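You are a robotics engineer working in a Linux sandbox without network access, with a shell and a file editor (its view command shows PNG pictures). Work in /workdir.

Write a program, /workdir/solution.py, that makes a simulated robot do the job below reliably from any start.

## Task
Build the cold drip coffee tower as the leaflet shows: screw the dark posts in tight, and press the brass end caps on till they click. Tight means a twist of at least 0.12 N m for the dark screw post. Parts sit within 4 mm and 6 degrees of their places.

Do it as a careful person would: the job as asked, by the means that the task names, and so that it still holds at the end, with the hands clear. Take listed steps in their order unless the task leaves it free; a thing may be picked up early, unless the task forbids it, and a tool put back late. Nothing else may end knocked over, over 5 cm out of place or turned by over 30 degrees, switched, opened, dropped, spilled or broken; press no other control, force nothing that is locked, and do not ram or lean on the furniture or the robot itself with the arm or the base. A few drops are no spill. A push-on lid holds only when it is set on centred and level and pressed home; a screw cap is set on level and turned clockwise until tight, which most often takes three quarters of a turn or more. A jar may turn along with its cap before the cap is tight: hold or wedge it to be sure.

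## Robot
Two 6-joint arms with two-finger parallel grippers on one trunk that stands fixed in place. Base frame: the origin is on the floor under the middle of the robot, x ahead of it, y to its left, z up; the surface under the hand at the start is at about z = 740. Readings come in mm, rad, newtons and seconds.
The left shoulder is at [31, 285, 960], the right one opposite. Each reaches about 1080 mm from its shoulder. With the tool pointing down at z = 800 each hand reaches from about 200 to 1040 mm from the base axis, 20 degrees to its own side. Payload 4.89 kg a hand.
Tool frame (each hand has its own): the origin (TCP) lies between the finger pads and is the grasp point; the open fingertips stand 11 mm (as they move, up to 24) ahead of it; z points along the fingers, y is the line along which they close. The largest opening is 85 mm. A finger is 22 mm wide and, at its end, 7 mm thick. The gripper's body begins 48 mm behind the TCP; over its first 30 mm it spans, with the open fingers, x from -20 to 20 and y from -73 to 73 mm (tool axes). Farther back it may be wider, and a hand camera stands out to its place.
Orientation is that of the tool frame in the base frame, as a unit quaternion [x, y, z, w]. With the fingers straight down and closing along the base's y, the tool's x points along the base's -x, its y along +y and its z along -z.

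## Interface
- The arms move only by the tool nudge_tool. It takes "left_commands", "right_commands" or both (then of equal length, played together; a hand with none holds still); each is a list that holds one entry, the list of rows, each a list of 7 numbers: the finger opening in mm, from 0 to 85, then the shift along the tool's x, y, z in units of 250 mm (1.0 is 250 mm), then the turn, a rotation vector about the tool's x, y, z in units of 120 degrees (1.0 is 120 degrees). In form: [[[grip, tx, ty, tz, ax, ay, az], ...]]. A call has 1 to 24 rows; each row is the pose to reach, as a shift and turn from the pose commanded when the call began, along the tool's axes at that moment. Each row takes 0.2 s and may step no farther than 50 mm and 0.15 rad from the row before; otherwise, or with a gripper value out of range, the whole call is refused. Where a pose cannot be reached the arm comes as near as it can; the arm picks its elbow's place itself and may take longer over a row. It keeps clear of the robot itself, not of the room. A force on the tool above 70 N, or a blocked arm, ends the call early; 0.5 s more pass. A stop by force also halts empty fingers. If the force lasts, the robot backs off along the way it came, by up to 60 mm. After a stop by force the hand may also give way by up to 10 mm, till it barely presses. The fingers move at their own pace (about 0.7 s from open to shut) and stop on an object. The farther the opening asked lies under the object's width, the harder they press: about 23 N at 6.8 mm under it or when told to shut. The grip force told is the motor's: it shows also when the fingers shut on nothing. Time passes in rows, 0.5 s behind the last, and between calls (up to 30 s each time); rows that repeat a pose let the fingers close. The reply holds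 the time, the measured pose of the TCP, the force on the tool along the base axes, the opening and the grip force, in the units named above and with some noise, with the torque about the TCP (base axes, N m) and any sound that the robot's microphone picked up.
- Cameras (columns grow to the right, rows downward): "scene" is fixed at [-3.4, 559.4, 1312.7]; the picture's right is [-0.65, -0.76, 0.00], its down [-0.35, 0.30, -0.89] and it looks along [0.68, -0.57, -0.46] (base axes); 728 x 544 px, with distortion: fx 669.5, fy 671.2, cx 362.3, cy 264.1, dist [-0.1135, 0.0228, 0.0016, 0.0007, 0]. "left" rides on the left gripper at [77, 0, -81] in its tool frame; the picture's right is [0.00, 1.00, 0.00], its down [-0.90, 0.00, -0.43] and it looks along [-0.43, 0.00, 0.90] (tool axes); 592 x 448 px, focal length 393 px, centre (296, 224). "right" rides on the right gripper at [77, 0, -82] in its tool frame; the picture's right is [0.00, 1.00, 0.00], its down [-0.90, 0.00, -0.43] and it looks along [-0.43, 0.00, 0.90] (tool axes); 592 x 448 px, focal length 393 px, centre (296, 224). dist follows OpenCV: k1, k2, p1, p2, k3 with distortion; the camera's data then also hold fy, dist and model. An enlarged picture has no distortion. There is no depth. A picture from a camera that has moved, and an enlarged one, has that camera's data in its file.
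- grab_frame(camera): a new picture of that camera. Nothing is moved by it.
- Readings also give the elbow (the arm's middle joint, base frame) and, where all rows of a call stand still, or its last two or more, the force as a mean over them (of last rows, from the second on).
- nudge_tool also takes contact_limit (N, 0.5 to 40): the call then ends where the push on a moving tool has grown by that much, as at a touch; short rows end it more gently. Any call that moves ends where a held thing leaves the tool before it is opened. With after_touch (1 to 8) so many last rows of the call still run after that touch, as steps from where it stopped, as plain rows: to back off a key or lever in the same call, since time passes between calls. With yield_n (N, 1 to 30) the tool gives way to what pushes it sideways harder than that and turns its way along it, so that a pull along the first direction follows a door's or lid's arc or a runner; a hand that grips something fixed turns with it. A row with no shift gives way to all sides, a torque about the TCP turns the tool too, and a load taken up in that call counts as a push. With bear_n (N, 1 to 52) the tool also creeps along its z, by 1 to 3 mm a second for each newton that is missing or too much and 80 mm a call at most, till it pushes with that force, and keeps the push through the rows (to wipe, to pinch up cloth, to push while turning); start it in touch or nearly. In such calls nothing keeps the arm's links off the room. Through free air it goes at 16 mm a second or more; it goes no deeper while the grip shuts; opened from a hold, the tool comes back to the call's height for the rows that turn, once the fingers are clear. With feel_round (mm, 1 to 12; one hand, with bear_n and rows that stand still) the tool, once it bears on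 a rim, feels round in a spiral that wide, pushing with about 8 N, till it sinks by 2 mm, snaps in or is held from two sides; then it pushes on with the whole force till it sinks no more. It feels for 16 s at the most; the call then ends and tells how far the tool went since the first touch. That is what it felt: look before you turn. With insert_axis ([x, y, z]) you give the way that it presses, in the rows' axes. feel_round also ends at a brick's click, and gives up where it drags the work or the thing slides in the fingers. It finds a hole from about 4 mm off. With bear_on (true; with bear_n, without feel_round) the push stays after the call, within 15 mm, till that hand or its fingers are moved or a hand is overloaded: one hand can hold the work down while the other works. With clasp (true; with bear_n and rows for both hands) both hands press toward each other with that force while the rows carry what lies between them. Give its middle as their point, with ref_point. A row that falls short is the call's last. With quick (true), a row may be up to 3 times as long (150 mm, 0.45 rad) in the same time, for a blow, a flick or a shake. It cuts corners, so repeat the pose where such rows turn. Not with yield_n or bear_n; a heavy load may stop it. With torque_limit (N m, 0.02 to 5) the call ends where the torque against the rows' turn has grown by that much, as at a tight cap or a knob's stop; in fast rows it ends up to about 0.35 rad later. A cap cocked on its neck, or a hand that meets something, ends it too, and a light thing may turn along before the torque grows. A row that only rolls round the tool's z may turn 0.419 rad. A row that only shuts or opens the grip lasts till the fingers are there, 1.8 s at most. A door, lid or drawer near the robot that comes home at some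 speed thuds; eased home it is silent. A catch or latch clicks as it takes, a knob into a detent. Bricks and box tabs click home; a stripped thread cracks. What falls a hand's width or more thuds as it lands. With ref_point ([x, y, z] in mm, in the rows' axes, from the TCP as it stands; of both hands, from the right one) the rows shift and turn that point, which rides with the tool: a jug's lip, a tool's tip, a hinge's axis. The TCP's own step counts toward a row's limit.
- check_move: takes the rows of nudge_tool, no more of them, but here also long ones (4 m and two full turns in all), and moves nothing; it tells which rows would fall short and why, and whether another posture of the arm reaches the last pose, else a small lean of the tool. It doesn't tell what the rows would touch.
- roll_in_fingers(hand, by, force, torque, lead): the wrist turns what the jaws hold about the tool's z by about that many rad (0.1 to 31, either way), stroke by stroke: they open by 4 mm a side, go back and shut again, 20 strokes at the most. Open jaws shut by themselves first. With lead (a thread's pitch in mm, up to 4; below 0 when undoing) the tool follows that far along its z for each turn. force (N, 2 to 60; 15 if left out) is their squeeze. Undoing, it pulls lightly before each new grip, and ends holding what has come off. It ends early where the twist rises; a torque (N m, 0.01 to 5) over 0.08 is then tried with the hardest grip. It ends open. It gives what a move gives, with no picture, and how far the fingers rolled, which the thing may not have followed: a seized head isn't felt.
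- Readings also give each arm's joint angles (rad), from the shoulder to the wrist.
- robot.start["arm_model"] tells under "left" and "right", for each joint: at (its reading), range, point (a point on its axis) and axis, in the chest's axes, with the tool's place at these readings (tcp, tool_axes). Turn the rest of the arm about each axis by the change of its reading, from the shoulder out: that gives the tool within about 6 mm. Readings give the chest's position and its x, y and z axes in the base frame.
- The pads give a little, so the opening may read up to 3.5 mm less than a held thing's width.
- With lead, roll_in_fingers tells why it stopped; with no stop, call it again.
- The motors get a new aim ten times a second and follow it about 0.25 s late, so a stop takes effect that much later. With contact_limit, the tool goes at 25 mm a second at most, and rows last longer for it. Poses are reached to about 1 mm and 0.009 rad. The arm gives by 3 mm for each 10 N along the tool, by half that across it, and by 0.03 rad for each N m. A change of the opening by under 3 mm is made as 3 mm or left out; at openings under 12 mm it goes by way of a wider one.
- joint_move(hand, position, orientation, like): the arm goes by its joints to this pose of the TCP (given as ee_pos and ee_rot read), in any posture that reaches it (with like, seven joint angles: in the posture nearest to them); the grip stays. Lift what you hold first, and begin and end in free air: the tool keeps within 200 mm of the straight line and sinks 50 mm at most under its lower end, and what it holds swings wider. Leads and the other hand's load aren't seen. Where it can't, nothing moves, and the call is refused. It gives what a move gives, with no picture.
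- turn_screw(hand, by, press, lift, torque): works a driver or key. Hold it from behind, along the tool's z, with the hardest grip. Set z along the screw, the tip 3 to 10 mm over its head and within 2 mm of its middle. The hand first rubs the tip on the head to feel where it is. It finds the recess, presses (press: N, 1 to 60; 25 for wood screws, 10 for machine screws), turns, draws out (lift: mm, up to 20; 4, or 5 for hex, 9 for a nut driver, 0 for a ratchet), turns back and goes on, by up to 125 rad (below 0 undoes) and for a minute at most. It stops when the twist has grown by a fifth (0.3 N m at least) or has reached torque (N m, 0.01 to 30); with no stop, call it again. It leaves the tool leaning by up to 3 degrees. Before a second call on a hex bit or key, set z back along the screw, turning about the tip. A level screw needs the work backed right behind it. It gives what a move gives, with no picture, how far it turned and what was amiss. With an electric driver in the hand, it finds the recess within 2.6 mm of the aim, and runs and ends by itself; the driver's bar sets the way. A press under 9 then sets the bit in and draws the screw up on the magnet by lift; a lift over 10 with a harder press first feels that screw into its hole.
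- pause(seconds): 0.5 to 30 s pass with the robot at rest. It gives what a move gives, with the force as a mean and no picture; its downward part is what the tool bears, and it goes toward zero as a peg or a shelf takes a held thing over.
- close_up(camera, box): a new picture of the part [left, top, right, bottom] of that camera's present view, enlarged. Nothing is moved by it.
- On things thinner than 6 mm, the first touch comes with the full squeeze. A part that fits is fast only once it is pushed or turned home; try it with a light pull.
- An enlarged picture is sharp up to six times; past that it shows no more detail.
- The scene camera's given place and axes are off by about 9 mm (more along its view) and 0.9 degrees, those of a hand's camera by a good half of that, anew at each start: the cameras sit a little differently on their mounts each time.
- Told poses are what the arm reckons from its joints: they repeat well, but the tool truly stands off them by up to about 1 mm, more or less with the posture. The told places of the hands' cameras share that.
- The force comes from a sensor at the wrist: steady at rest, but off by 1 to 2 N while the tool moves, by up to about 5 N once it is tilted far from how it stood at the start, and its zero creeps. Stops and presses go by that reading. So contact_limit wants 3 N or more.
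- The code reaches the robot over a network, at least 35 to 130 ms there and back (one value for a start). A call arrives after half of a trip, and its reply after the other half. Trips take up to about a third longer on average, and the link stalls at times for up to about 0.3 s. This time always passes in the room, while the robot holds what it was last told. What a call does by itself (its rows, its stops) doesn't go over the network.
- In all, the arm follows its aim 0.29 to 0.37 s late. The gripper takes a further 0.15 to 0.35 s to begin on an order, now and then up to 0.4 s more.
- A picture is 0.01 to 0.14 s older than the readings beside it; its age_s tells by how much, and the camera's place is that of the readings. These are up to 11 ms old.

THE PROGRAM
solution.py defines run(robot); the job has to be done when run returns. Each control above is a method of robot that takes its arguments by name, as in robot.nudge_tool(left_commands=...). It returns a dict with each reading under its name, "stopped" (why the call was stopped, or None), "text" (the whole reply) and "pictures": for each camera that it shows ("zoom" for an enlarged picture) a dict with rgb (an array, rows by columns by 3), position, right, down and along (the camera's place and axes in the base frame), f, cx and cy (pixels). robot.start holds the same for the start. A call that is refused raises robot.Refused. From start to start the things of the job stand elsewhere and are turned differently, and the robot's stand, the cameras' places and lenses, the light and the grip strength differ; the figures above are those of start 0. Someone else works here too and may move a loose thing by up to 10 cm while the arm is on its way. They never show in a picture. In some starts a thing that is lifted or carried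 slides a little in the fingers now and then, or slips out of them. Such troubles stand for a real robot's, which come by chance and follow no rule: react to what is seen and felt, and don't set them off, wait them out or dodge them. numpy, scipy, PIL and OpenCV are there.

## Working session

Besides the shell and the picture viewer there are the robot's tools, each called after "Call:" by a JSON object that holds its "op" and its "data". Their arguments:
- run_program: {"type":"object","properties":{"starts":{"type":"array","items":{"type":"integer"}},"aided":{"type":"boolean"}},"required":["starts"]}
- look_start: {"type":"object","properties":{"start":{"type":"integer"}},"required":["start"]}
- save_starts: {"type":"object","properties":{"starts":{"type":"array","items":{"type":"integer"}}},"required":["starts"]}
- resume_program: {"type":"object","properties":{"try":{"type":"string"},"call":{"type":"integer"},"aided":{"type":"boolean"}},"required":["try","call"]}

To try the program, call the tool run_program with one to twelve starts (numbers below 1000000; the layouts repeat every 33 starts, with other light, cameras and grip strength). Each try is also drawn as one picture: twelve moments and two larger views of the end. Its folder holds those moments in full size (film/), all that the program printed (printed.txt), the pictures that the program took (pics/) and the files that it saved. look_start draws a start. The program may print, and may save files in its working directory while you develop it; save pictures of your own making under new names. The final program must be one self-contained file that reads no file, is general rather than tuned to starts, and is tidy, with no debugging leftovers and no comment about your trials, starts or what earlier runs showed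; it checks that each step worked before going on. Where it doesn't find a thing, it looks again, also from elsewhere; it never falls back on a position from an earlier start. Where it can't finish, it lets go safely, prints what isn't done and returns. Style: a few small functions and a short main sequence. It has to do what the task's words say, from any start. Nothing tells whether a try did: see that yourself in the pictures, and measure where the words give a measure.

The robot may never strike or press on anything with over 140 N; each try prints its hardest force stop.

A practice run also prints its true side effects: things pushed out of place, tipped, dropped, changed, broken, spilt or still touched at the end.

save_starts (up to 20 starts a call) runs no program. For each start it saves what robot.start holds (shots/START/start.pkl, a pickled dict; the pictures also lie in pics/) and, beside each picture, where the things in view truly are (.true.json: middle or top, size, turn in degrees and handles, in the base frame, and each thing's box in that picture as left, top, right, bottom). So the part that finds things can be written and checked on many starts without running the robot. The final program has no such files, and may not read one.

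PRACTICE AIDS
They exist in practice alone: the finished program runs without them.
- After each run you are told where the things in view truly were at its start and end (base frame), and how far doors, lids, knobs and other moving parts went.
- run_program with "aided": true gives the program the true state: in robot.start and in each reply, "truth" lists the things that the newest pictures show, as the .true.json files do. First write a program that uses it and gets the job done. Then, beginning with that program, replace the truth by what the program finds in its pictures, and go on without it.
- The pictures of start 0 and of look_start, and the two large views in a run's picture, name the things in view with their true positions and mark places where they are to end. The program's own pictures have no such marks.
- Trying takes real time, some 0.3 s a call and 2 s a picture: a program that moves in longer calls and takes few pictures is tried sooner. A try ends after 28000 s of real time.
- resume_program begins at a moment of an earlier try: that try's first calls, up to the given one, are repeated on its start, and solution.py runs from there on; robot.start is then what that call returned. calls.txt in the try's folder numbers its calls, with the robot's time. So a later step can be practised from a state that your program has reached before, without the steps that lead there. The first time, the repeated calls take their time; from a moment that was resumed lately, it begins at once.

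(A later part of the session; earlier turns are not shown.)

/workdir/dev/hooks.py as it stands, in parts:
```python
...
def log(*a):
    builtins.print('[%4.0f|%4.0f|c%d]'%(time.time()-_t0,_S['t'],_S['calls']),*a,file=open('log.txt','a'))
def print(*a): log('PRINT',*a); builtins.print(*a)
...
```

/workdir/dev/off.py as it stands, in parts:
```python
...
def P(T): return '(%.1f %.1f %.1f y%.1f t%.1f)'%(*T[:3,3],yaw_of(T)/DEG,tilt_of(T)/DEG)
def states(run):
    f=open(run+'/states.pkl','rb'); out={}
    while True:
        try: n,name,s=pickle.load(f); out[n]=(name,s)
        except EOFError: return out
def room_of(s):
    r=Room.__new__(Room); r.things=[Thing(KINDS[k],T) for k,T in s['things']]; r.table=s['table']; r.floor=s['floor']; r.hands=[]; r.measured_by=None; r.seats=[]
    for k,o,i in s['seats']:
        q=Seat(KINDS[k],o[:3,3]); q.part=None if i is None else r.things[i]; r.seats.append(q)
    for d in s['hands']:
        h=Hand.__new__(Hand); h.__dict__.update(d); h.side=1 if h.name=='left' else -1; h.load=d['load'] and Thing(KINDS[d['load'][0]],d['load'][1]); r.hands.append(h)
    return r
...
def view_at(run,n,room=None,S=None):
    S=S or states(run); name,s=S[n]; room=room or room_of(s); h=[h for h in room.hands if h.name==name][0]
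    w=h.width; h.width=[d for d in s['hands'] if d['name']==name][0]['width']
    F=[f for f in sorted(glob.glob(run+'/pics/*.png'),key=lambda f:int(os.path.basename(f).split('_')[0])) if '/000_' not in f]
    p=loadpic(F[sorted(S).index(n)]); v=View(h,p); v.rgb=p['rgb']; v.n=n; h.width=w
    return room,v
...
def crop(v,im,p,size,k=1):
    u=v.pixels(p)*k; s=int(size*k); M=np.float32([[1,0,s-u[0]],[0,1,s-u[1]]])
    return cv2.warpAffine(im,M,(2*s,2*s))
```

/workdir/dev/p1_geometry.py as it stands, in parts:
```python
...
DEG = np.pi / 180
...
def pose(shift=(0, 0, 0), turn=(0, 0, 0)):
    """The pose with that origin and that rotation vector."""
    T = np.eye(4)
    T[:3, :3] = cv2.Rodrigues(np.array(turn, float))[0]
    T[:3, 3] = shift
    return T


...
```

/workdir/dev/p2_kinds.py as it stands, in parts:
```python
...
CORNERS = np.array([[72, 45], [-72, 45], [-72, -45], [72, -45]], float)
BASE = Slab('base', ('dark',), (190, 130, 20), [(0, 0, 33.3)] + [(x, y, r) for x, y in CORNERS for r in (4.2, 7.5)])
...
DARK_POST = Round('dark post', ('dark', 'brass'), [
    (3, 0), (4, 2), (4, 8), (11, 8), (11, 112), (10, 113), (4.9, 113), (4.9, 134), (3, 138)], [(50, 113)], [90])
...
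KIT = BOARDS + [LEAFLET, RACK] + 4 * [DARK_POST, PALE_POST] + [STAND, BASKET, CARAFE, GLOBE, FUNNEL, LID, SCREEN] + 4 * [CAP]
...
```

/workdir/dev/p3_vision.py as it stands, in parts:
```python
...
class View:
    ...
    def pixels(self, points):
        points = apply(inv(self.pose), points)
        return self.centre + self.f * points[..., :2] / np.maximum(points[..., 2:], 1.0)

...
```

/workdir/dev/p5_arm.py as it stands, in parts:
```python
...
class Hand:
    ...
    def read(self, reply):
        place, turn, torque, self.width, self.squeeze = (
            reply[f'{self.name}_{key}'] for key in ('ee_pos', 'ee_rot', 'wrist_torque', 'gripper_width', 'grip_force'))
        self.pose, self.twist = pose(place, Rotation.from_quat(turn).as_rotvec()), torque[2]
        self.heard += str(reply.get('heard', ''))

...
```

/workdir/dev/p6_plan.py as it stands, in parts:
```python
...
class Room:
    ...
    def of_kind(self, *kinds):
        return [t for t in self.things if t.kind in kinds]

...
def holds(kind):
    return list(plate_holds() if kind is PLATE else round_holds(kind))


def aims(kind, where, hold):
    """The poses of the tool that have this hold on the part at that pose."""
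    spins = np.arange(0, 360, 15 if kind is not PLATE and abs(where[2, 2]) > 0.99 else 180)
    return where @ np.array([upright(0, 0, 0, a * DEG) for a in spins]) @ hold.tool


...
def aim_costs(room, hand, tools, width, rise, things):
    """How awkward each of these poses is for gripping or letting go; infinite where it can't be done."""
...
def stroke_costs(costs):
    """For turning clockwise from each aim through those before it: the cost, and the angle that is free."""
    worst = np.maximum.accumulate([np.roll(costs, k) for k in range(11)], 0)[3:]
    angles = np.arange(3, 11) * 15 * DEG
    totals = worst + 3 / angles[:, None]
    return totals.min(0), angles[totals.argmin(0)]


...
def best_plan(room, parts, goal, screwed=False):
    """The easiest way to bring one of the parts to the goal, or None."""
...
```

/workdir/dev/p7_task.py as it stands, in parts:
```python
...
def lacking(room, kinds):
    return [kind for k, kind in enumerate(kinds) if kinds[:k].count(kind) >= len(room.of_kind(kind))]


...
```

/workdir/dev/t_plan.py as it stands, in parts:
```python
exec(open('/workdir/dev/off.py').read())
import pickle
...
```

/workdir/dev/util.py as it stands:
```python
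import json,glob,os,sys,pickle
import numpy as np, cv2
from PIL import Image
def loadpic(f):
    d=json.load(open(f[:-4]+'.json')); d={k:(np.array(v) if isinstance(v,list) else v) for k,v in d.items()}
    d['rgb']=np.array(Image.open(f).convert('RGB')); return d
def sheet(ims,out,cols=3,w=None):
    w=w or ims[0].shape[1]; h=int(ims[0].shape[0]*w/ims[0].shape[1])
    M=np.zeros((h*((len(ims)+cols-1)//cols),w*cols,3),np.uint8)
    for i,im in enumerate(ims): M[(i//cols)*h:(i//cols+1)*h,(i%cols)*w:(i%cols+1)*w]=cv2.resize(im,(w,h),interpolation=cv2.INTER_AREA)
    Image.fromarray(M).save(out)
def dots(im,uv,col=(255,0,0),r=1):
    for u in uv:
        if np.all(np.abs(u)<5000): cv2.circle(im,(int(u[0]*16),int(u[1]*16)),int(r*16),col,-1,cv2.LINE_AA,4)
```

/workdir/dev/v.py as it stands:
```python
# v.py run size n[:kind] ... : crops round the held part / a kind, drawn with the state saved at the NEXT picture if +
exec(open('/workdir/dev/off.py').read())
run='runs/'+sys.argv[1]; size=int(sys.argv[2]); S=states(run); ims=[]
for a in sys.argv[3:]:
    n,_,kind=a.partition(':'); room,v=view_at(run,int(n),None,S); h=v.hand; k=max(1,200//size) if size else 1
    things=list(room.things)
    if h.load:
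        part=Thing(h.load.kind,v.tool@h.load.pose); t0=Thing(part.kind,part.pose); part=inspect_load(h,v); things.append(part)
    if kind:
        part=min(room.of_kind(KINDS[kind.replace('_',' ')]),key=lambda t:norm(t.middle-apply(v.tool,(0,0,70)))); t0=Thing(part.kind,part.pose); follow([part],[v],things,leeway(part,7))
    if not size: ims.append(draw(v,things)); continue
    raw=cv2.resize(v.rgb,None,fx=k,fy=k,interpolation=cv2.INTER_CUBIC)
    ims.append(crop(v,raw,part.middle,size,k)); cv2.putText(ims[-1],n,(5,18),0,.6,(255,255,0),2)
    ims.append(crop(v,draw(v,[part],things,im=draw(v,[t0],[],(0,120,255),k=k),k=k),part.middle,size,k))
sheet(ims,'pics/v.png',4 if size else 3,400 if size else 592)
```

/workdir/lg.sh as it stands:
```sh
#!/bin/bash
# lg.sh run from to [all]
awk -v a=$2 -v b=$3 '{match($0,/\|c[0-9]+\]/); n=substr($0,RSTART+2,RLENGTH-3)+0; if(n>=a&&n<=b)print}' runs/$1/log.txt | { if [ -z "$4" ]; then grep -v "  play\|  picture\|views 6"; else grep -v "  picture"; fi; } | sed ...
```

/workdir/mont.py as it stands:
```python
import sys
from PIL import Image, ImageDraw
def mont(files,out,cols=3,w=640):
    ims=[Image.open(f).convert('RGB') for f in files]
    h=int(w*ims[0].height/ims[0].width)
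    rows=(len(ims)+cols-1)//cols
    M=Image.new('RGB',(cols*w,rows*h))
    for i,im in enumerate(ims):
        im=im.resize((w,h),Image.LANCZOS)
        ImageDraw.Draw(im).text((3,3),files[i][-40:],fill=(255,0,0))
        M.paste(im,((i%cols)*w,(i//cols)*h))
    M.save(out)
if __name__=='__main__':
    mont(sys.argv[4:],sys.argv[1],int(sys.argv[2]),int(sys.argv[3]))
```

Call:
{"op": "run_program", "data": {"starts": [2,4,10,15], "aided": true}}

```text
start 2: the program ran to its end; ended at 2314 s after 911 calls; force stops 0; side effects: dt cap1 on the floor; picture: runs/018_start2/film.png
truly, at the start (base frame, mm): drip tower base middle [767.0, -46.0, 750.0], turned -109.0 degrees; pale long post middle [806.0, 283.0, 838.0], turned -89.0 degrees; pale long post middle [807.0, 227.0, 838.0], turned -89.0 degrees; pale long post middle [808.0, 171.0, 838.0], turned -89.0 degrees; pale long post middle [808.0, 115.0, 838.0], turned -89.0 degrees; tower plate middle [581.0, 163.0, 759.0], turned -87.0 degrees; tower plate middle [577.0, -286.0, 759.0], turned -79.0 degrees; coffee carafe middle [888.0, -341.0, 778.0], turned -113.0 degrees; glass funnel middle [800.0, -533.0, 783.0], turned 65.0 degrees; coffee basket middle [545.0, -589.0, 775.0], turned -108.0 degrees; drip screen middle [617.0, -5.0, 751.0], turned -4.0 degrees; water globe middle [690.0, -527.0, 803.0], turned 137.0 degrees; globe lid middle [572.0, -467.0, 757.0], turned 176.0 degrees; dark screw post middle [746.0, 283.0, 821.0], turned -89.0 degrees; brass end cap middle [542.0, 321.0, 752.0], turned -69.0 degrees; dark screw post middle [747.0, 227.0, 821.0], turned -89.0 degrees
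truly, at the end (base frame, mm): drip tower base middle [765.0, -45.0, 750.0], turned -112.0 degrees; pale long post middle [834.0, 4.0, 954.0], turned -98.0 degrees; pale long post middle [695.0, -95.0, 954.0], turned -112.0 degrees; pale long post middle [750.0, 38.0, 954.0], turned -97.0 degrees; pale long post middle [779.0, -129.0, 954.0], turned -112.0 degrees; tower plate middle [764.0, -46.0, 870.0], turned -112.0 degrees; tower plate middle [764.0, -45.0, 1015.0], turned -112.0 degrees; coffee carafe middle [766.0, -46.0, 794.0], turned -105.0 degrees; glass funnel middle [763.0, -46.0, 888.0], turned 106.0 degrees; coffee basket middle [764.0, -46.0, 914.0], turned -55.0 degrees; drip screen middle [764.0, -46.0, 951.0], turned -11.0 degrees; water globe middle [690.0, -527.0, 803.0], turned 137.0 degrees; globe lid middle [572.0, -467.0, 757.0], turned 176.0 degrees; dark screw post middle [696.0, -95.0, 821.0], turned -117.0 degrees; brass end cap middle [779.0, -128.0, 1033.0], turned -105.0 degrees; dark screw post middle [750.0, 38.0, 821.0], turned -77.0 degrees
Trouble: the part slipped out of the fingers.
Trouble: the fingers did not close on the cap.
Trouble: the cap is not where it was.
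Trouble: the cap is not where it was.
Trouble: the cap is not where it was.
Not built in: cap, globe, lid.

start 4: the program ran to its end; ended at 560 s after 242 calls; force stops 0; side effects: none; picture: runs/018_start4/film.png
truly, at the start (base frame, mm): drip tower base middle [569.0, -48.0, 750.0], turned 116.0 degrees; pale long post middle [817.0, 188.0, 838.0], turned -91.0 degrees; pale long post middle [815.0, 132.0, 838.0], turned -91.0 degrees; pale long post middle [814.0, 76.0, 838.0], turned -91.0 degrees; pale long post middle [812.0, 20.0, 838.0], turned -91.0 degrees; tower plate middle [522.0, 182.0, 759.0], turned -92.0 degrees; tower plate middle [540.0, -270.0, 759.0], turned -90.0 degrees; coffee carafe middle [650.0, -509.0, 778.0], turned -135.0 degrees; glass funnel middle [816.0, -182.0, 783.0], turned 14.0 degrees; coffee basket middle [641.0, -222.0, 775.0], turned 179.0 degrees; drip screen middle [517.0, -400.0, 751.0], turned 12.0 degrees; water globe middle [836.0, -344.0, 803.0], turned 164.0 degrees; globe lid middle [542.0, -489.0, 757.0], turned 146.0 degrees; dark screw post middle [757.0, 189.0, 821.0], turned -91.0 degrees; brass end cap middle [624.0, 200.0, 752.0], turned -126.0 degrees; dark screw post middle [755.0, 133.0, 821.0], turned -91.0 degrees
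truly, at the end (base frame, mm): drip tower base middle [569.0, -48.0, 750.0], turned 116.0 degrees; pale long post middle [817.0, 188.0, 838.0], turned -91.0 degrees; pale long post middle [815.0, 132.0, 838.0], turned -91.0 degrees; pale long post middle [814.0, 76.0, 838.0], turned -91.0 degrees; pale long post middle [812.0, 20.0, 838.0], turned -91.0 degrees; tower plate middle [522.0, 182.0, 759.0], turned -92.0 degrees; tower plate middle [540.0, -270.0, 759.0], turned -90.0 degrees; coffee carafe middle [650.0, -509.0, 778.0], turned -135.0 degrees; glass funnel middle [816.0, -182.0, 783.0], turned 14.0 degrees; coffee basket middle [641.0, -222.0, 775.0], turned 179.0 degrees; drip screen middle [517.0, -400.0, 751.0], turned 12.0 degrees; water globe middle [836.0, -344.0, 803.0], turned 164.0 degrees; globe lid middle [542.0, -489.0, 757.0], turned 146.0 degrees; dark screw post middle [757.0, 189.0, 821.0], turned -91.0 degrees; brass end cap middle [624.0, 200.0, 752.0], turned -126.0 degrees; dark screw post middle [755.0, 133.0, 821.0], turned -91.0 degrees
Trouble: the dark post can not be brought to its place.
Trouble: the dark post can not be brought to its place.
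Trouble: the dark post can not be brought to its place.
Trouble: the dark post can not be brought to its place.
Not built in: dark post, dark post, dark post, dark post, carafe, plate, funnel, basket, screen, pale post, pale post, pale post, pale post, plate, cap, cap, cap, cap, globe, lid.

start 10: the program ran to its end; ended at 2200 s after 817 calls; force stops 0; side effects: none; picture: runs/018_start10/film.png
truly, at the start (base frame, mm): drip tower base middle [836.0, -77.0, 750.0], turned 13.0 degrees; pale long post middle [885.0, 250.0, 838.0], turned -73.0 degrees; pale long post middle [901.0, 196.0, 838.0], turned -73.0 degrees; pale long post middle [917.0, 143.0, 838.0], turned -73.0 degrees; pale long post middle [934.0, 89.0, 838.0], turned -73.0 degrees; tower plate middle [632.0, 124.0, 759.0], turned -87.0 degrees; tower plate middle [618.0, -311.0, 759.0], turned -85.0 degrees; coffee carafe middle [937.0, -546.0, 778.0], turned -95.0 degrees; glass funnel middle [875.0, -186.0, 770.0], turned 99.0 degrees; coffee basket middle [612.0, -476.0, 775.0], turned -104.0 degrees; drip screen middle [853.0, -549.0, 751.0], turned -75.0 degrees; water globe middle [604.0, -93.0, 803.0], turned -74.0 degrees; globe lid middle [718.0, -523.0, 757.0], turned -120.0 degrees; dark screw post middle [827.0, 232.0, 821.0], turned -73.0 degrees; brass end cap middle [600.0, 274.0, 752.0], turned -66.0 degrees; dark screw post middle [844.0, 179.0, 821.0], turned -73.0 degrees
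truly, at the end (base frame, mm): drip tower base middle [833.0, -81.0, 750.0], turned 14.0 degrees; pale long post middle [893.0, -20.0, 954.0], turned -91.0 degrees; pale long post middle [774.0, -142.0, 954.0], turned -86.0 degrees; pale long post middle [753.0, -54.0, 954.0], turned 162.0 degrees; pale long post middle [914.0, -107.0, 954.0], turned -91.0 degrees; tower plate middle [833.0, -81.0, 870.0], turned -167.0 degrees; tower plate middle [833.0, -80.0, 1015.0], turned 14.0 degrees; coffee carafe middle [834.0, -80.0, 794.0], turned -66.0 degrees; glass funnel middle [834.0, -81.0, 888.0], turned 89.0 degrees; coffee basket middle [833.0, -81.0, 914.0], turned -76.0 degrees; drip screen middle [832.0, -81.0, 951.0], turned -46.0 degrees; water globe middle [833.0, -81.0, 1043.0], turned -76.0 degrees; globe lid middle [833.0, -81.0, 1116.0], turned -77.0 degrees; dark screw post middle [774.0, -141.0, 821.0], turned -31.0 degrees; brass end cap middle [914.0, -107.0, 1033.0], turned -96.0 degrees; dark screw post middle [753.0, -54.0, 821.0], turned -59.0 degrees
Trouble: the pale post does not go into its place.
The tower is built.

start 15: the program ran to its end; ended at 2204 s after 880 calls; force stops 0; side effects: none; picture: runs/018_start15/film.png
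truly, at the start (base frame, mm): drip tower base middle [666.0, 5.0, 750.0], turned -13.0 degrees; pale long post middle [810.0, 332.0, 838.0], turned -65.0 degrees; pale long post middle [834.0, 282.0, 838.0], turned -65.0 degrees; pale long post middle [857.0, 231.0, 838.0], turned -65.0 degrees; pale long post middle [881.0, 180.0, 838.0], turned -65.0 degrees; tower plate middle [620.0, 215.0, 759.0], turned -83.0 degrees; tower plate middle [593.0, -214.0, 759.0], turned -90.0 degrees; coffee carafe middle [851.0, -468.0, 778.0], turned 62.0 degrees; glass funnel middle [482.0, 38.0, 767.0], turned -123.0 degrees; coffee basket middle [896.0, -207.0, 775.0], turned 63.0 degrees; drip screen middle [759.0, -378.0, 751.0], turned -61.0 degrees; water globe middle [895.0, 3.0, 803.0], turned 156.0 degrees; globe lid middle [653.0, -539.0, 757.0], turned 139.0 degrees; dark screw post middle [756.0, 307.0, 821.0], turned -65.0 degrees; brass end cap middle [586.0, 356.0, 752.0], turned -96.0 degrees; dark screw post middle [779.0, 256.0, 821.0], turned -65.0 degrees
truly, at the end (base frame, mm): drip tower base middle [665.0, 6.0, 750.0], turned -16.0 degrees; pale long post middle [584.0, -18.0, 954.0], turned -91.0 degrees; pale long post middle [609.0, 69.0, 954.0], turned -91.0 degrees; pale long post middle [747.0, 30.0, 954.0], turned -76.0 degrees; pale long post middle [722.0, -57.0, 954.0], turned -91.0 degrees; tower plate middle [665.0, 6.0, 1015.0], turned -16.0 degrees; tower plate middle [666.0, 6.0, 870.0], turned -16.0 degrees; coffee carafe middle [665.0, 5.0, 794.0], turned 107.0 degrees; glass funnel middle [665.0, 6.0, 888.0], turned 107.0 degrees; coffee basket middle [665.0, 5.0, 914.0], turned 75.0 degrees; water globe middle [981.0, -17.0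, 776.0], turned 152.0 degrees; globe lid middle [653.0, -539.0, 757.0], turned 139.0 degrees; dark screw post middle [747.0, 30.0, 821.0], turned -42.0 degrees; brass end cap middle [609.0, 69.0, 1033.0], turned -125.0 degrees; dark screw post middle [608.0, 69.0, 821.0], turned -47.0 degrees; brass end cap middle [747.0, 29.0, 1033.0], turned -56.0 degrees
Trouble: the funnel is not seen in its place.
Trouble: the part slipped out of the fingers.
Trouble: the fingers did not close on the basket.
Trouble: the fingers did not close on the globe.
Trouble: the globe can not be brought to its place.
Trouble: the globe can not be brought to its place.
Trouble: the globe can not be brought to its place.
Not built in: globe, lid.
```

```bash
cd /workdir; cat > sl.sh <<'E'
for r in "$@"; do echo "== $r"; grep "inspect_load\|lower \|PRINT\|press_home" runs/$r/log.txt | sed 's/^\[ *[0-9]*| *[0-9]*|//; s/inspect_load //; s/nominal //; s/TRUE//; s/  */ /g; s/\[ /[/; s/ *$//; s/c[0-9]*\] lower high/H/; s/c[0-9]*\] press_home/P/' | tr '\n' ' ' | sed 's/ c\([0-9]*\)\]/ |\1/g'; echo; done
E
chmod +x sl.sh; ./sl.sh 018_start2 018_start10 018_start15
```

```text
== 018_start2
c69] dark post slid -0.0 H 0.6 |124 dark post slid -0.0 H -0.5 |173 dark post slid -0.0 [1.4 1.1 0.3] t0 H -0.7 |227 dark post slid 0.5 [-0.8 -0. 0.5] t0 H -0.5 |280 carafe slid -0.0 [1.3 -0.4 -0.1] t1 H -0.0 |301 plate slid -0.0 [0.7 -0. -1.1] t0 H 0.7 |320 funnel slid 3.0 [-0.9 -0.1 -0.6] t1 H -2.3 |340 basket slid -0.0 [0.6 0.1 0.1] t0 H -0.1 |359 screen slid -0.0 [0.7 -0.4 -0.3] t1 H 0.9 |381 pale post slid -0.0 [-2.1 1.1 -0.1] t0 H 0.3 |405 pale post slid -0.0 [0. -0.2 -0.7] t0 H 0.8 |426 pale post slid -0.0 [-2.2 1.8 0.1] t0 H -0.0 |447 pale post slid -0.0 [-2.1 -0.1 0.2] t0 H 0.0 |474 plate slid -0.0 [0.5 0.6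 0.4] t0 H -1.0 |494 PRINT Trouble: the part slipped out of the fingers. |587 cap slid -0.0 H 0.8 P True |612 cap slid -0.0 [-0. 0.1 -0.8] t0 H 0.8 P True |637 cap slid -0.0 H 0.5 P True |657 PRINT Trouble: the fingers did not close on the cap. |704 PRINT Trouble: the cap is not where it was. |787 PRINT Trouble: the cap is not where it was. |831 PRINT Trouble: the cap is not where it was. |911 PRINT Not built in: cap, globe, lid. 
== 018_start10
c68] funnel slid -0.0 [-0. 1.5 -0.6] t1 H 2.8 |86 dark post slid -0.0 H -0.7 |140 dark post slid -0.0 H 0.5 |206 dark post slid -0.0 [0.6 0. 0.9] t0 H -0.5 |270 dark post slid -0.0 [0.4 0.9 0. ] t1 H -0.2 |323 carafe slid -0.0 [1.4 1.3 -0.3] t0 H 0.7 |345 plate slid 2.5 [0.3 0.1 -2.5] t0 H 0.1 |365 funnel slid -0.0 [1.2 1.2 -0.2] t0 H 0.6 |383 basket slid -0.0 [0.4 0.3 -0.2] t0 H -0.1 |405 screen slid -0.0 [0.3 0.4 0.7] t1 H -0.2 |426 pale post slid 6.5 [-0.1 -0.1 -14.5] t0 H 8.0 |434 pale post slid 6.5 [0.7 1. -13.8] t0 H 7.7 |442 pale post slid 12.5 [0.2 0.2 -13.7] t0 H 1.9 |464 pale post slid 0.0 [0.7 0.8 -0.2] t1 H 0.1 |486 pale post slid 0.5 [-0.4 0.7 -1.3] t0 H 0.5 |507 pale post slid 17.5 [0.1 0.7 -27.7] t1 H 10.2 |512 pale post slid 16.0 [0.2 1.3 -27.2] t0 H 11.7 |519 pale post slid 18.5 [-0.1 1.5 -27.9] t0 H 9.1 |524 pale post slid 17.5 [-0.6 1.4 -27. ] t0 H 10.2 |531 pale post slid 18.5 [0.6 2.2 -26.8] t1 H 8.9 |538 pale post slid 19.5 [-1.3 1.9 -27.2] t1 H 22.8 |543 pale post slid 19.5 [-0.7 1.6 -27. ] t1 H 7.7 |550 pale post slid 18.5 [-0.3 0.5 -26.6] t1 H 23.5 |557 pale post slid 18.5 [-0.5 1.4 -27. ] t1 H 23.0 |564 pale post slid 18.0 [-0.4 1.1 -26.3] t1 H 7.7 |572 PRINT Trouble: the pale post does not go into its place. |635 pale post slid 1.5 [3.4 2.5 -0.5] t2 H 13.9 |640 pale post slid 1.5 [2.7 2.2 -0.9] t2 H 13.5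 |645 pale post slid 1.5 [3.3 1.6 -0.7] t2 H 13.9 |652 pale post slid 1.5 [2.8 1.4 -0.3] t1 H -1.5 |674 plate slid -0.0 [-0.2 0. 1.2] t1 H -1.3 |695 cap slid -0.0 [1.1 0.9 -0.3] t1 H 0.3 P True |718 cap slid -0.0 H 0.2 P True |742 cap slid 6.5 H 0.3 P True |764 cap slid -0.0 H 1.0 P True |789 globe slid 0.0 [0.7 0.4 0.4] t1 H 0.0 |810 lid slid -0.0 [0.2 0.9 0.5] t0 H -0.2 |817 PRINT The tower is built. 
== 018_start15
c70] dark post slid -0.0 [-1. 0. 0.7] t1 H -0.5 |122 dark post slid -0.0 H -0.4 |177 dark post slid -0.0 [-0.5 -0.1 0.1] t0 H -0.9 |227 dark post slid -0.0 H -0.6 |281 carafe slid -0.0 [-0. 0.2 1. ] t0 H -0.4 |301 plate slid 0.5 [0.2 -0.4 -0.3] t0 H -0.2 |324 funnel slid -0.0 [0.5 0.7 -0.9] t1 H 0.4 |330 PRINT Trouble: the funnel is not seen in its place. |382 funnel slid -0.0 [-0.1 -0.2 0.3] t0 H -0.2 |398 PRINT Trouble: the part slipped out of the fingers. |445 PRINT Trouble: the fingers did not close on the basket. |500 basket slid -0.0 [-0.7 0.5 -0.5] t0 H 0.0 |519 screen slid -0.0 [0.3 0.6 1. ] t0 H -0.4 |540 pale post slid -0.0 [-1. 0.1 -0.6] t0 H 0.1 |561 pale post slid -0.0 [-1. 0.2 0.7] t0 H -0.7 |579 pale post slid -0.0 [-2.1 0.8 0.2] t0 H -0.4 |601 pale post slid 3.0 [-0.6 0.2 -4. ] t0 H 0.7 |624 plate slid 5.0 [-0.1 -0.7 -6.4] t0 H -0.3 |642 cap slid -0.0 H 1.0 P True |663 cap slid -0.0 H 0.7 P True |685 cap slid -0.0 [-0.5 -0.3 0.5] t0 H 0.2 P True |709 cap slid -0.0 H 0.4 P True |725 PRINT Trouble: the fingers did not close on the globe. |767 PRINT Trouble: the globe can not be brought to its place. |804 PRINT Trouble: the globe can not be brought to its place. |842 PRINT Trouble: the globe can not be brought to its place. |880 PRINT Not built in: globe, lid. 
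```

```bash
cd /workdir; W=210 ./lg.sh 018_start15 715 725 all | tail -12; echo; ./lg.sh 018_start15 389 398 all | tail -9;  ./lg.sh 018_start15 399 446 | tail -8; ./lg.sh 018_start15 445 445 all; echo;  ./lg.sh 018_start2 486 494 all | tail -9; ./lg.sh 018_start2 495 580 | tail; ./lg.sh 018_start2 650 657 all | tail -5
```

```text
c718] follow base 11 0.77 moved [ 0.3 -0.1 0. ] [ 0. 0. -0.1] (666.2 4.9 740.0 y-15.7 t0.0) TRUE[-1.2 1.1 0. ] t0
c718] follow cap 1 0.65 moved [-0.5 -0.4 0. ] (584.1 -19.4 1021.0 y-15.5 t0.0) 
c718] install DONE cap (584.8 -19.0 1021.0 y-15.7 t0.0) 
c718] best_plan globe cost 3.3 left w55 hc2.4 from (895.0 2.8 740.0 y0.0 t0.0) pick (893.2 5.8 871.2 y-60 t30) lift 35 place (664.5 8.0 1111.2 y-61 t30) drop 65 stroke 0.0 
c719] play l 1 (584.7 -19.0 1121.8 y29 t-0) err g68 w67.6 sq0 [0.0, 0.4, 0.5] tw -0.04 
c720] play l 16 (875.2 35.7 1122.2 y-60 t30) err [-0.5 -0.5 0.4] g68 w67.6 sq0 [-1.1, 1.0, 0.9] tw 0.0 
c721] play l 7 (876.6 36.3 932.3 y-60 t30) err [0.9 0.1 0.5] g68 w67.6 sq0 [-1.0, 0.5, 1.1] tw 0.02 
c722] follow globe 1 0.43 moved [ 0.7 -0.8 0. ] (895.7 2.0 740.0 y0.0 t0.0) TRUE[-0.7 1. 0. ] t0
c723] play l 4 (882.4 25.4 909.8 y-60 t30) err [-0.2 0.8 -0.3] g68 w67.6 sq0 [-0.5, 1.3, 1.5] tw -0.02 
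c724] play l 14 {'contact_limit': 8} (894.7 5.0 871.5 y-60 t30) err [ 0.8 -0.1 0.3] g68 w67.6 sq0 [-0.1, 1.2, 0.6] tw -0.05 
c725] play l 1 (894.7 5.0 871.5 y-60 t30) err g51 w51.5 sq0 [-0.2, 1.3, 0.8] tw -0.05 
c725] PRINT Trouble: the fingers did not close on the globe.

c390] play r 10 (875.5 -208.6 984.1 y-0 t15) err [-0.2 -0.7 -1. ] g61 w61.1 sq0 [0.2, -0.5, 1.4] tw 0.02 
c391] play r 5 (875.4 -207.9 885.3 y0 t15) err [-0.3 0. 0.6] g61 w61.1 sq0 [-0.2, -0.2, 1.4] tw 0.03 
c392] follow basket 1 0.53 moved [-0.3 -0.1 0. ] (895.7 -208.0 740.0 y0.0 t0.0) TRUE[0.3 1. 0. ] t0
c393] play r 4 (882.1 -208.4 860.6 y0 t15) err [ 0.2 -0.4 0.1] g61 w61.1 sq0 [0.1, -0.5, 1.1] tw 0.04 
c394] play r 14 {'contact_limit': 8} (893.2 -207.7 816.8 y-0 t15) err [-0.4 0.3 -0.3] g61 w61.1 sq0 [-0.1, -0.7, 0.9] tw 0.03 
c395] play r 1 (893.4 -207.5 817.1 y-0 t15) err [0.2 0.2 0.3] g44 w48.4 sq17 [0.1, -0.2, 1.0] tw 0.02 
c397] play r 8 (893.2 -207.7 851.9 y-0 t15) err [-0.2 -0.2 -0.2] g44 w48.4 sq17 [0.3, -0.6, -0.5] tw 0.02 
c398] play r 16 (892.8 -207.4 974.5 y-0 t15) err [ -0.4 0.3 -66.6] g44 w43.7 sq0 [-0.3, -0.5, 0.9] tw 0.02 thud ng left the tool; the commanded pose is now the measured one
c398] PRINT Trouble: the part slipped out of the fingers.
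c436] find basket (661.9 3.8 879.0 y-15.6 t0.0) 0.45 
c436] best_plan globe cost 3.3 left w55 hc2.4 from (895.0 2.9 740.0 y0.0 t0.0) pick (893.3 6.0 871.2 y-60 t30) lift 35 place (663.9 8.6 1111.2 y-61 t30) drop 65 stroke 0.0 
c436] best_plan basket cost 2.4 right w48 hc2.0 from (661.9 3.8 879.0 y-15.6 t0.0) pick (660.0 2.8 956.1 y29 t15) lift 85 place (663.8 4.4 956.1 y29 t15) drop 85 stroke 0.0 7.
c439] follow base 6 0.77 moved [-0.6 0.2 0. ] [ 0. 0. -0.1] (665.1 5.7 740.0 y-15.7 t0.0) TRUE[-0.1 0.3 0. ] t0
c442] follow basket 1 0.49 moved [-7.1 -5.8 0. ] (654.8 -1.9 879.0 y-15.6 t0.0) TRUE[ 10.2 7.9 -26. ] t0
c445] PRINT Trouble: the fingers did not close on the basket.
c445] play r 1 (652.4 -3.4 955.6 y29 t15) err [-0.1 0. -1.1] g44 w45.0 sq0 [0.8, -0.2, 1.0] tw 0.04 
c445] PRINT Trouble: the fingers did not close on the basket.

c486] play l 1 (621.6 -44.5 1207.9 y0 t20) err [ 0.1 -0.1 -0.2] g35 w34.7 sq0 [-0.8, 1.5, -0.7] tw -0.03 
c487] play l 18 (690.1 467.6 839.6 y15 t15) err [1. 1.2 1.3] g35 w34.7 sq0 [-0.4, 0.9, 0.0] tw 0.0 
c488] follow cap 1 0.81 moved [-0.5 0.1 0. ] (708.9 471.9 740.0 y0.0 t0.0) 
c489] play l 4 (695.1 467.9 814.0 y15 t15) err [ 0.2 -0.2 -0.1] g35 w34.7 sq0 [-0.3, 1.2, 0.3] tw 0.0 
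c490] play l 14 {'contact_limit': 8} (705.9 471.1 770.7 y15 t15) err [-0.2 -0. 0. ] g35 w34.7 sq0 [-1.4, 1.3, -0.5] tw -0.02 
c491] play l 1 (705.9 471.1 770.7 y15 t15) err g19 w22.0 sq18 [-0.8, 1.2, 0.0] tw -0.01 
c493] play l 8 (706.2 470.8 805.7 y15 t15) err [ 0.3 -0.3 0. ] g19 w22.0 sq18 [-0.3, 0.6, -1.7] tw -0.01 
c494] play l 23 (706.4 471.1 1053.2 y15 t15) err [ 0.2 0.3 -33.5] g19 w18.9 sq0 [-0.2, 1.5, -1.3] tw -0.04 thud ng left the tool; the commanded pose is now the measured one
c494] PRINT Trouble: the part slipped out of the fingers.
c534] find cap NONE 5.8s
c572] find cap (793.1 -753.3 884.7 y125.9 t86.1) 0.41 8.4s
c572] best_plan cap cost 3.4 left w22 hc2.6 from (669.5 284.2 740.0 y0.0 t0.0) pick (666.7 284.2 770.7 y-0 t15) lift 35 place (830.5 5.2 1051.7 y-22 t15) drop 35 stroke 0.0 4.
c575] follow base 11 0.77 moved [-0. -0.7 0. ] [ 0. 0. -0.1] (764.3 -46.3 740.0 y67.7 t0.0) TRUE[0.7 1.3 0. ] t0
c578] follow cap 1 0.83 moved [-0.7 -0.2 0. ] (668.9 284.1 740.0 y0.0 t0.0) 
c654] follow cap 1 0.26 moved [-2.1 0.5 -2.2] [ 0.3 0.2 -0.7] (790.9 -752.8 882.4 y125.3 t85.6) 
c655] play r 4 (752.7 -699.5 915.2 y-55 t56) err [-0.1 -0.9 -0.3] g35 w35.6 sq0 [0.9, -0.4, -0.3] tw -0.08 
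c656] play r 14 {'contact_limit': 8} (773.8 -728.9 890.4 y-55 t56) err [-0.4 0.2 0.3] g35 w35.6 sq0 [0.2, -0.8, -0.6] tw -0.01 
c657] play r 1 (773.8 -728.8 890.4 y-55 t56) err [0. 0.1 0. ] g19 w18.3 sq0 [0.0, -0.7, -0.6] tw 0.0 
c657] PRINT Trouble: the fingers did not close on the cap.
```

```bash
cd /workdir; ./lg.sh 018_start15 330 330; ./lg.sh 018_start15 726 767 | tail -5; python dev/v.py 018_start15 110 722:globe 330:funnel; ls runs/018_start15/film; cp pics/v.png pics/v1.png; python dev/v.py 018_start15 0 722 752 756; python mont.py pics/m.png 1 1600 pics/v1.png pics/v.png
```

```text
c330] follow base 6 0.48 moved [0. 0.2 0. ] [0. 0. 0.2] (666.0 6.1 740.0 y-15.8 t0.0) TRUE[-1. -0.1 0. ] t0
c330] follow funnel 1 0.47 moved [-7.7 -5.9 0. ] (658.3 -0.1 845.0 y-16.0 t0.0) TRUE[7.7 6.1 0. ] t0
c330] PRINT Trouble: the funnel is not seen in its place.
c767] best_plan globe NONE 
c767] best_plan globe NONE 
c767] best_plan globe NONE 
c767] set_aside globe False 6.3s
c767] PRINT Trouble: the globe can not be brought to its place.
00_0s.png
01_49s.png
02_117s.png
03_213s.png
04_350s.png
05_547s.png
06_757s.png
07_1053s.png
08_1298s.png
09_1602s.png
10_1877s.png
11_2204s.pngTraceback (most recent call last):
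  File "/workdir/dev/v.py", line 5, in <module>
    n,_,kind=a.partition(':'); room,v=view_at(run,int(n),None,S); h=v.hand; k=max(1,200//size) if size else 1
                                      ~~~~~~~^^^^^^^^^^^^^^^^^^^
  File "<string>", line 23, in view_at
KeyError: 752
```

View /workdir/pics/v1.png

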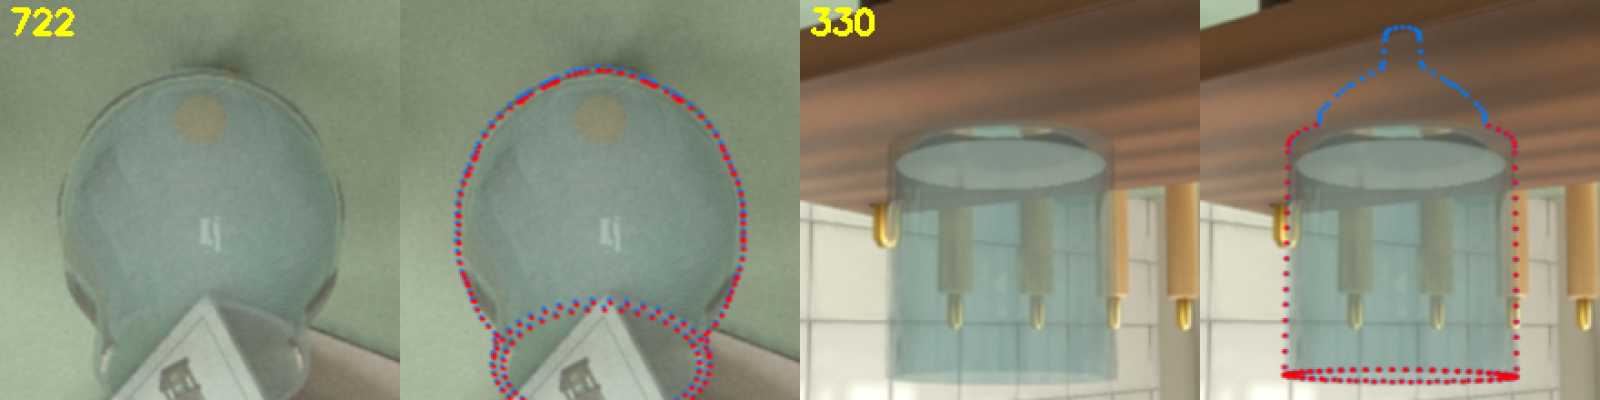

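```bash
cd /workdir; sed -n '719,729p' runs/018_start15/calls.txt | cut -c1-150; grep "follow globe\|find globe" runs/018_start15/log.txt | cut -c1-200 | tail -5; grep "picture" runs/018_start15/log.txt | awk '{print $NF}' | awk '$1>722 && $1<770' | tr '\n' ' '; python - <<'E'
exec(open('/workdir/dev/off.py').read())
run='runs/018_start15'; S=states(run); ims=[]
for n in sorted(S):
    if 690<n<770:
        room,v=view_at(run,n,None,S); p=np.array([930,-5,790.]); u=v.pixels(p)
        if 20<u[0]<570 and 20<u[1]<430: ims.append(crop(v,v.rgb,p,130)); cv2.putText(ims[-1],str(n),(5,18),0,.6,(255,255,0),2)
sheet(ims,'pics/v.png',6,260)
E
```

```text
719 1914.5 s nudge_tool
720 1918.4 s nudge_tool
721 1920.5 s nudge_tool
722 1920.6 s grab_frame
723 1922.1 s nudge_tool
724 1925.6 s nudge_tool
725 1926.8 s nudge_tool
726 1928.0 s nudge_tool
727 1931.7 s nudge_tool
728 1933.1 s nudge_tool
729 1935.2 s nudge_tool
[1122|1992|c767]  follow globe 1 views 6 score -0.03 moved [0. 0. 0.] [0. 0. 0.] (895.7 2.0 740.0 y0.0 t0.0) 
[1133|1992|c767] find globe (1031.7 -30.8 744.7 y165.6 t58.8) 0.50 8.9s
[1169|2066|c804]  follow globe 1 views 6 score 0.48 moved [-0.   0.4  0.4] [-0.  -0.   0.6] (1031.8 -29.9 745.1 y166.2 t58.9) TRUE[ 1.6 -0.  -1.6] t61
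[1204|2132|c842]  follow globe 1 views 6 score 0.51 moved [-0.  -0.4  0.2] [ 0.1  0.2 -0.3] (1031.6 -30.5 745.1 y165.8 t58.6) TRUE[ 1.6  0.4 -1.8] t61
[1241|2197|c879]  follow globe 1 views 6 score 0.48 moved [ 0.  -0.  -0.3] [-0.1 -0.3  0.1] (1031.8 -30.6 745.1 y165.9 t59.0) TRUE[ 1.5  0.4 -1.6] t61
731 733 735 737 739 741 743 745 747 751 753 755 757 759 761 763 765 767 769 
```

View /workdir/pics/v.png

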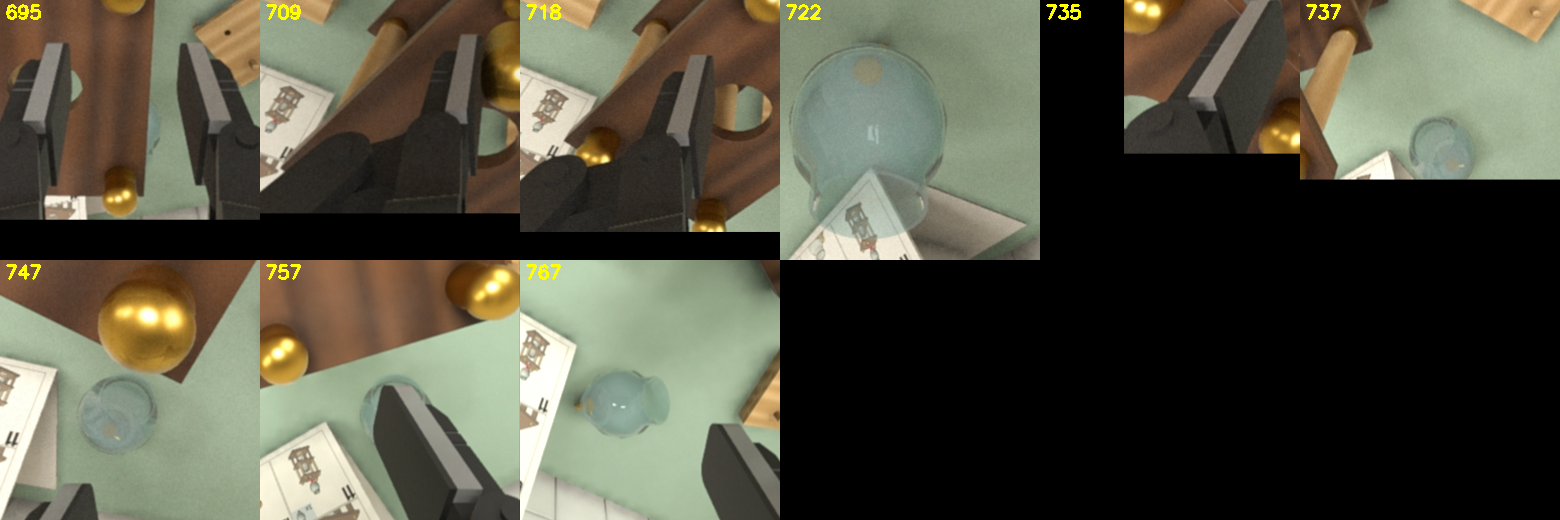

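```bash
cd /workdir; cat > dev/mkworld.py <<'E'
exec(open('/workdir/dev/off.py').read())
for run in sys.argv[1:]:
    S=states(run); n=[n for n in sorted(S) if S[n][1]['seats']]
    s=S[n[0]][1]; pickle.dump(dict(s,seats=[]),open('/workdir/worlds/%d.pkl'%(int(run.split('start')[1])%33),'wb'))
    print(run,[k.name for k in lacking(room_of(s),KIT)])
E
python dev/mkworld.py runs/018_start{2,4}; python - <<'E'
exec(open('/workdir/dev/off.py').read())
room=room_of(pickle.load(open('worlds/4.pkl','rb'))); base=room.of_kind(BASE)[0].pose
for t in room.things: print(t.kind.name,P(t.pose),end='; ')
print(room.table[:,:2].round().tolist())
for x,y in CORNERS:
    goal=base@pose((x,y,12)); best={}
    for h in room.hands:
        for hold in holds(DARK_POST):
            c=aim_costs(room,h,aims(DARK_POST,goal,hold),22,35,room.things); tl=round(np.arctan2(hold.tool[0,2],-hold.tool[2,2])/DEG)
            if np.isfinite(c).sum()>best.get((h.name[0],tl),(0,))[0]: best[h.name[0],tl]=(int(np.isfinite(c).sum()),round(float(stroke_costs(c)[0].min()),1))
    print(goal[:2,3].round(),best)
print([best_plan(room,[t],goal,True) is not None for t in room.of_kind(DARK_POST)])
E
./lg.sh 018_start4 50 100 | tail -12
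```

```text
runs/018_start2 []
runs/018_start4 ['dark post']
plate (540.6 -269.7 754.0 y-90.0 t0.0); plate (568.9 -47.3 754.0 y-64.3 t0.0); base (956.5 -487.9 764.0 y82.7 t0.0); leaflet (985.6 -381.4 868.6 y-0.6 t60.0); rack (785.4 104.6 740.0 y88.5 t0.0); dark post (753.6 21.4 752.0 y88.4 t0.0); pale post (818.6 187.7 760.0 y88.4 t0.0); dark post (759.2 189.2 752.0 y88.4 t0.0); pale post (814.7 75.8 760.0 y88.4 t0.0); dark post (755.5 77.3 752.0 y88.4 t0.0); pale post (760.3 -369.1 784.1 y90.4 t88.3); pale post (691.8 -212.2 788.3 y-90.3 t89.5); stand (725.9 -272.1 740.0 y90.0 t0.0); basket (640.8 -222.1 740.0 y0.0 t0.0); carafe (651.3 -508.8 740.0 y0.0 t0.0); globe (836.5 -344.0 740.0 y0.0 t0.0); funnel (816.7 -181.9 740.0 y0.0 t0.0); lid (543.2 -488.4 740.0 y0.0 t0.0); screen (518.2 -400.0 740.0 y0.0 t0.0); cap (518.0 353.1 740.0 y0.0 t0.0); cap (702.5 300.1 740.0 y0.0 t0.0); cap (624.9 199.9 740.0 y0.0 t0.0); cap (587.1 348.3 740.0 y0.0 t0.0); batten (540.6 -219.7 740.0 y-90.0 t0.0); batten (540.7 -319.7 740.0 y-90.0 t0.0); batten (549.2 -3.9 740.0 y-64.2 t0.0); batten (592.7 -94.0 740.0 y-64.2 t0.0); [[436.0, 628.0], [436.0, -728.0], [1128.0, -728.0], [1128.0, 628.0]]
[ 921. -411.] {('r', -60): (6, inf), ('r', -45): (10, 4.0), ('r', -30): (11, 3.2), ('r', -15): (13, 2.9), ('r', 0): (22, 1.8), ('r', 15): (14, 1.4), ('r', 30): (12, 2.8), ('r', 45): (12, 3.3), ('r', 60): (6, 7.2)}
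[ 903. -554.] {('r', -60): (6, inf), ('r', -45): (11, 4.4), ('r', -30): (11, 3.5), ('r', -15): (12, 2.9), ('r', 0): (22, 1.5), ('r', 15): (14, 1.2), ('r', 30): (13, 1.8), ('r', 45): (13, 2.7), ('r', 60): (9, 4.4)}
[ 992. -565.] {}
[1010. -422.] {}
[False, False, False]
c92] best_plan dark post cost 3.9 left w22 hc1.7 from (755.5 77.3 752.0 y88.4 t0.0) pick (737.2 82.8 854.7 y-17 t60) lift 35 place (549.2 509.2 769.9 y120 t-30) drop 35 stroke
c92] best_plan dark post NONE 
c92] best_plan dark post cost 3.9 left w22 hc1.7 from (755.5 77.3 752.0 y88.4 t0.0) pick (739.3 87.3 844.5 y-32 t60) lift 35 place (554.2 459.6 769.9 y-120 t-30) drop 35 strok
c92] best_plan dark post NONE 1.1s
c92] best_plan dark post cost 3.6 left w22 hc1.7 from (755.5 77.3 752.0 y88.4 t0.0) pick (737.2 82.8 854.7 y-17 t60) lift 35 place (582.8 509.2 769.9 y60 t-30) drop 35 stroke 
c92] best_plan dark post NONE 
c92] best_plan dark post cost 3.8 left w22 hc1.7 from (755.5 77.3 752.0 y88.4 t0.0) pick (739.3 87.3 854.7 y-32 t60) lift 35 place (582.8 450.8 769.9 y-60 t-30) drop 35 stroke
c92] best_plan dark post NONE 
c92] best_plan dark post cost 3.6 left w22 hc1.7 from (755.5 77.3 752.0 y88.4 t0.0) pick (739.3 87.3 854.7 y-32 t60) lift 35 place (599.7 480.0 769.9 y0 t-30) drop 35 stroke 0
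c92] best_plan dark post NONE 
c92] set_aside dark post False 66.5s
c92] PRINT Trouble: the dark post can not be brought to its place.
```

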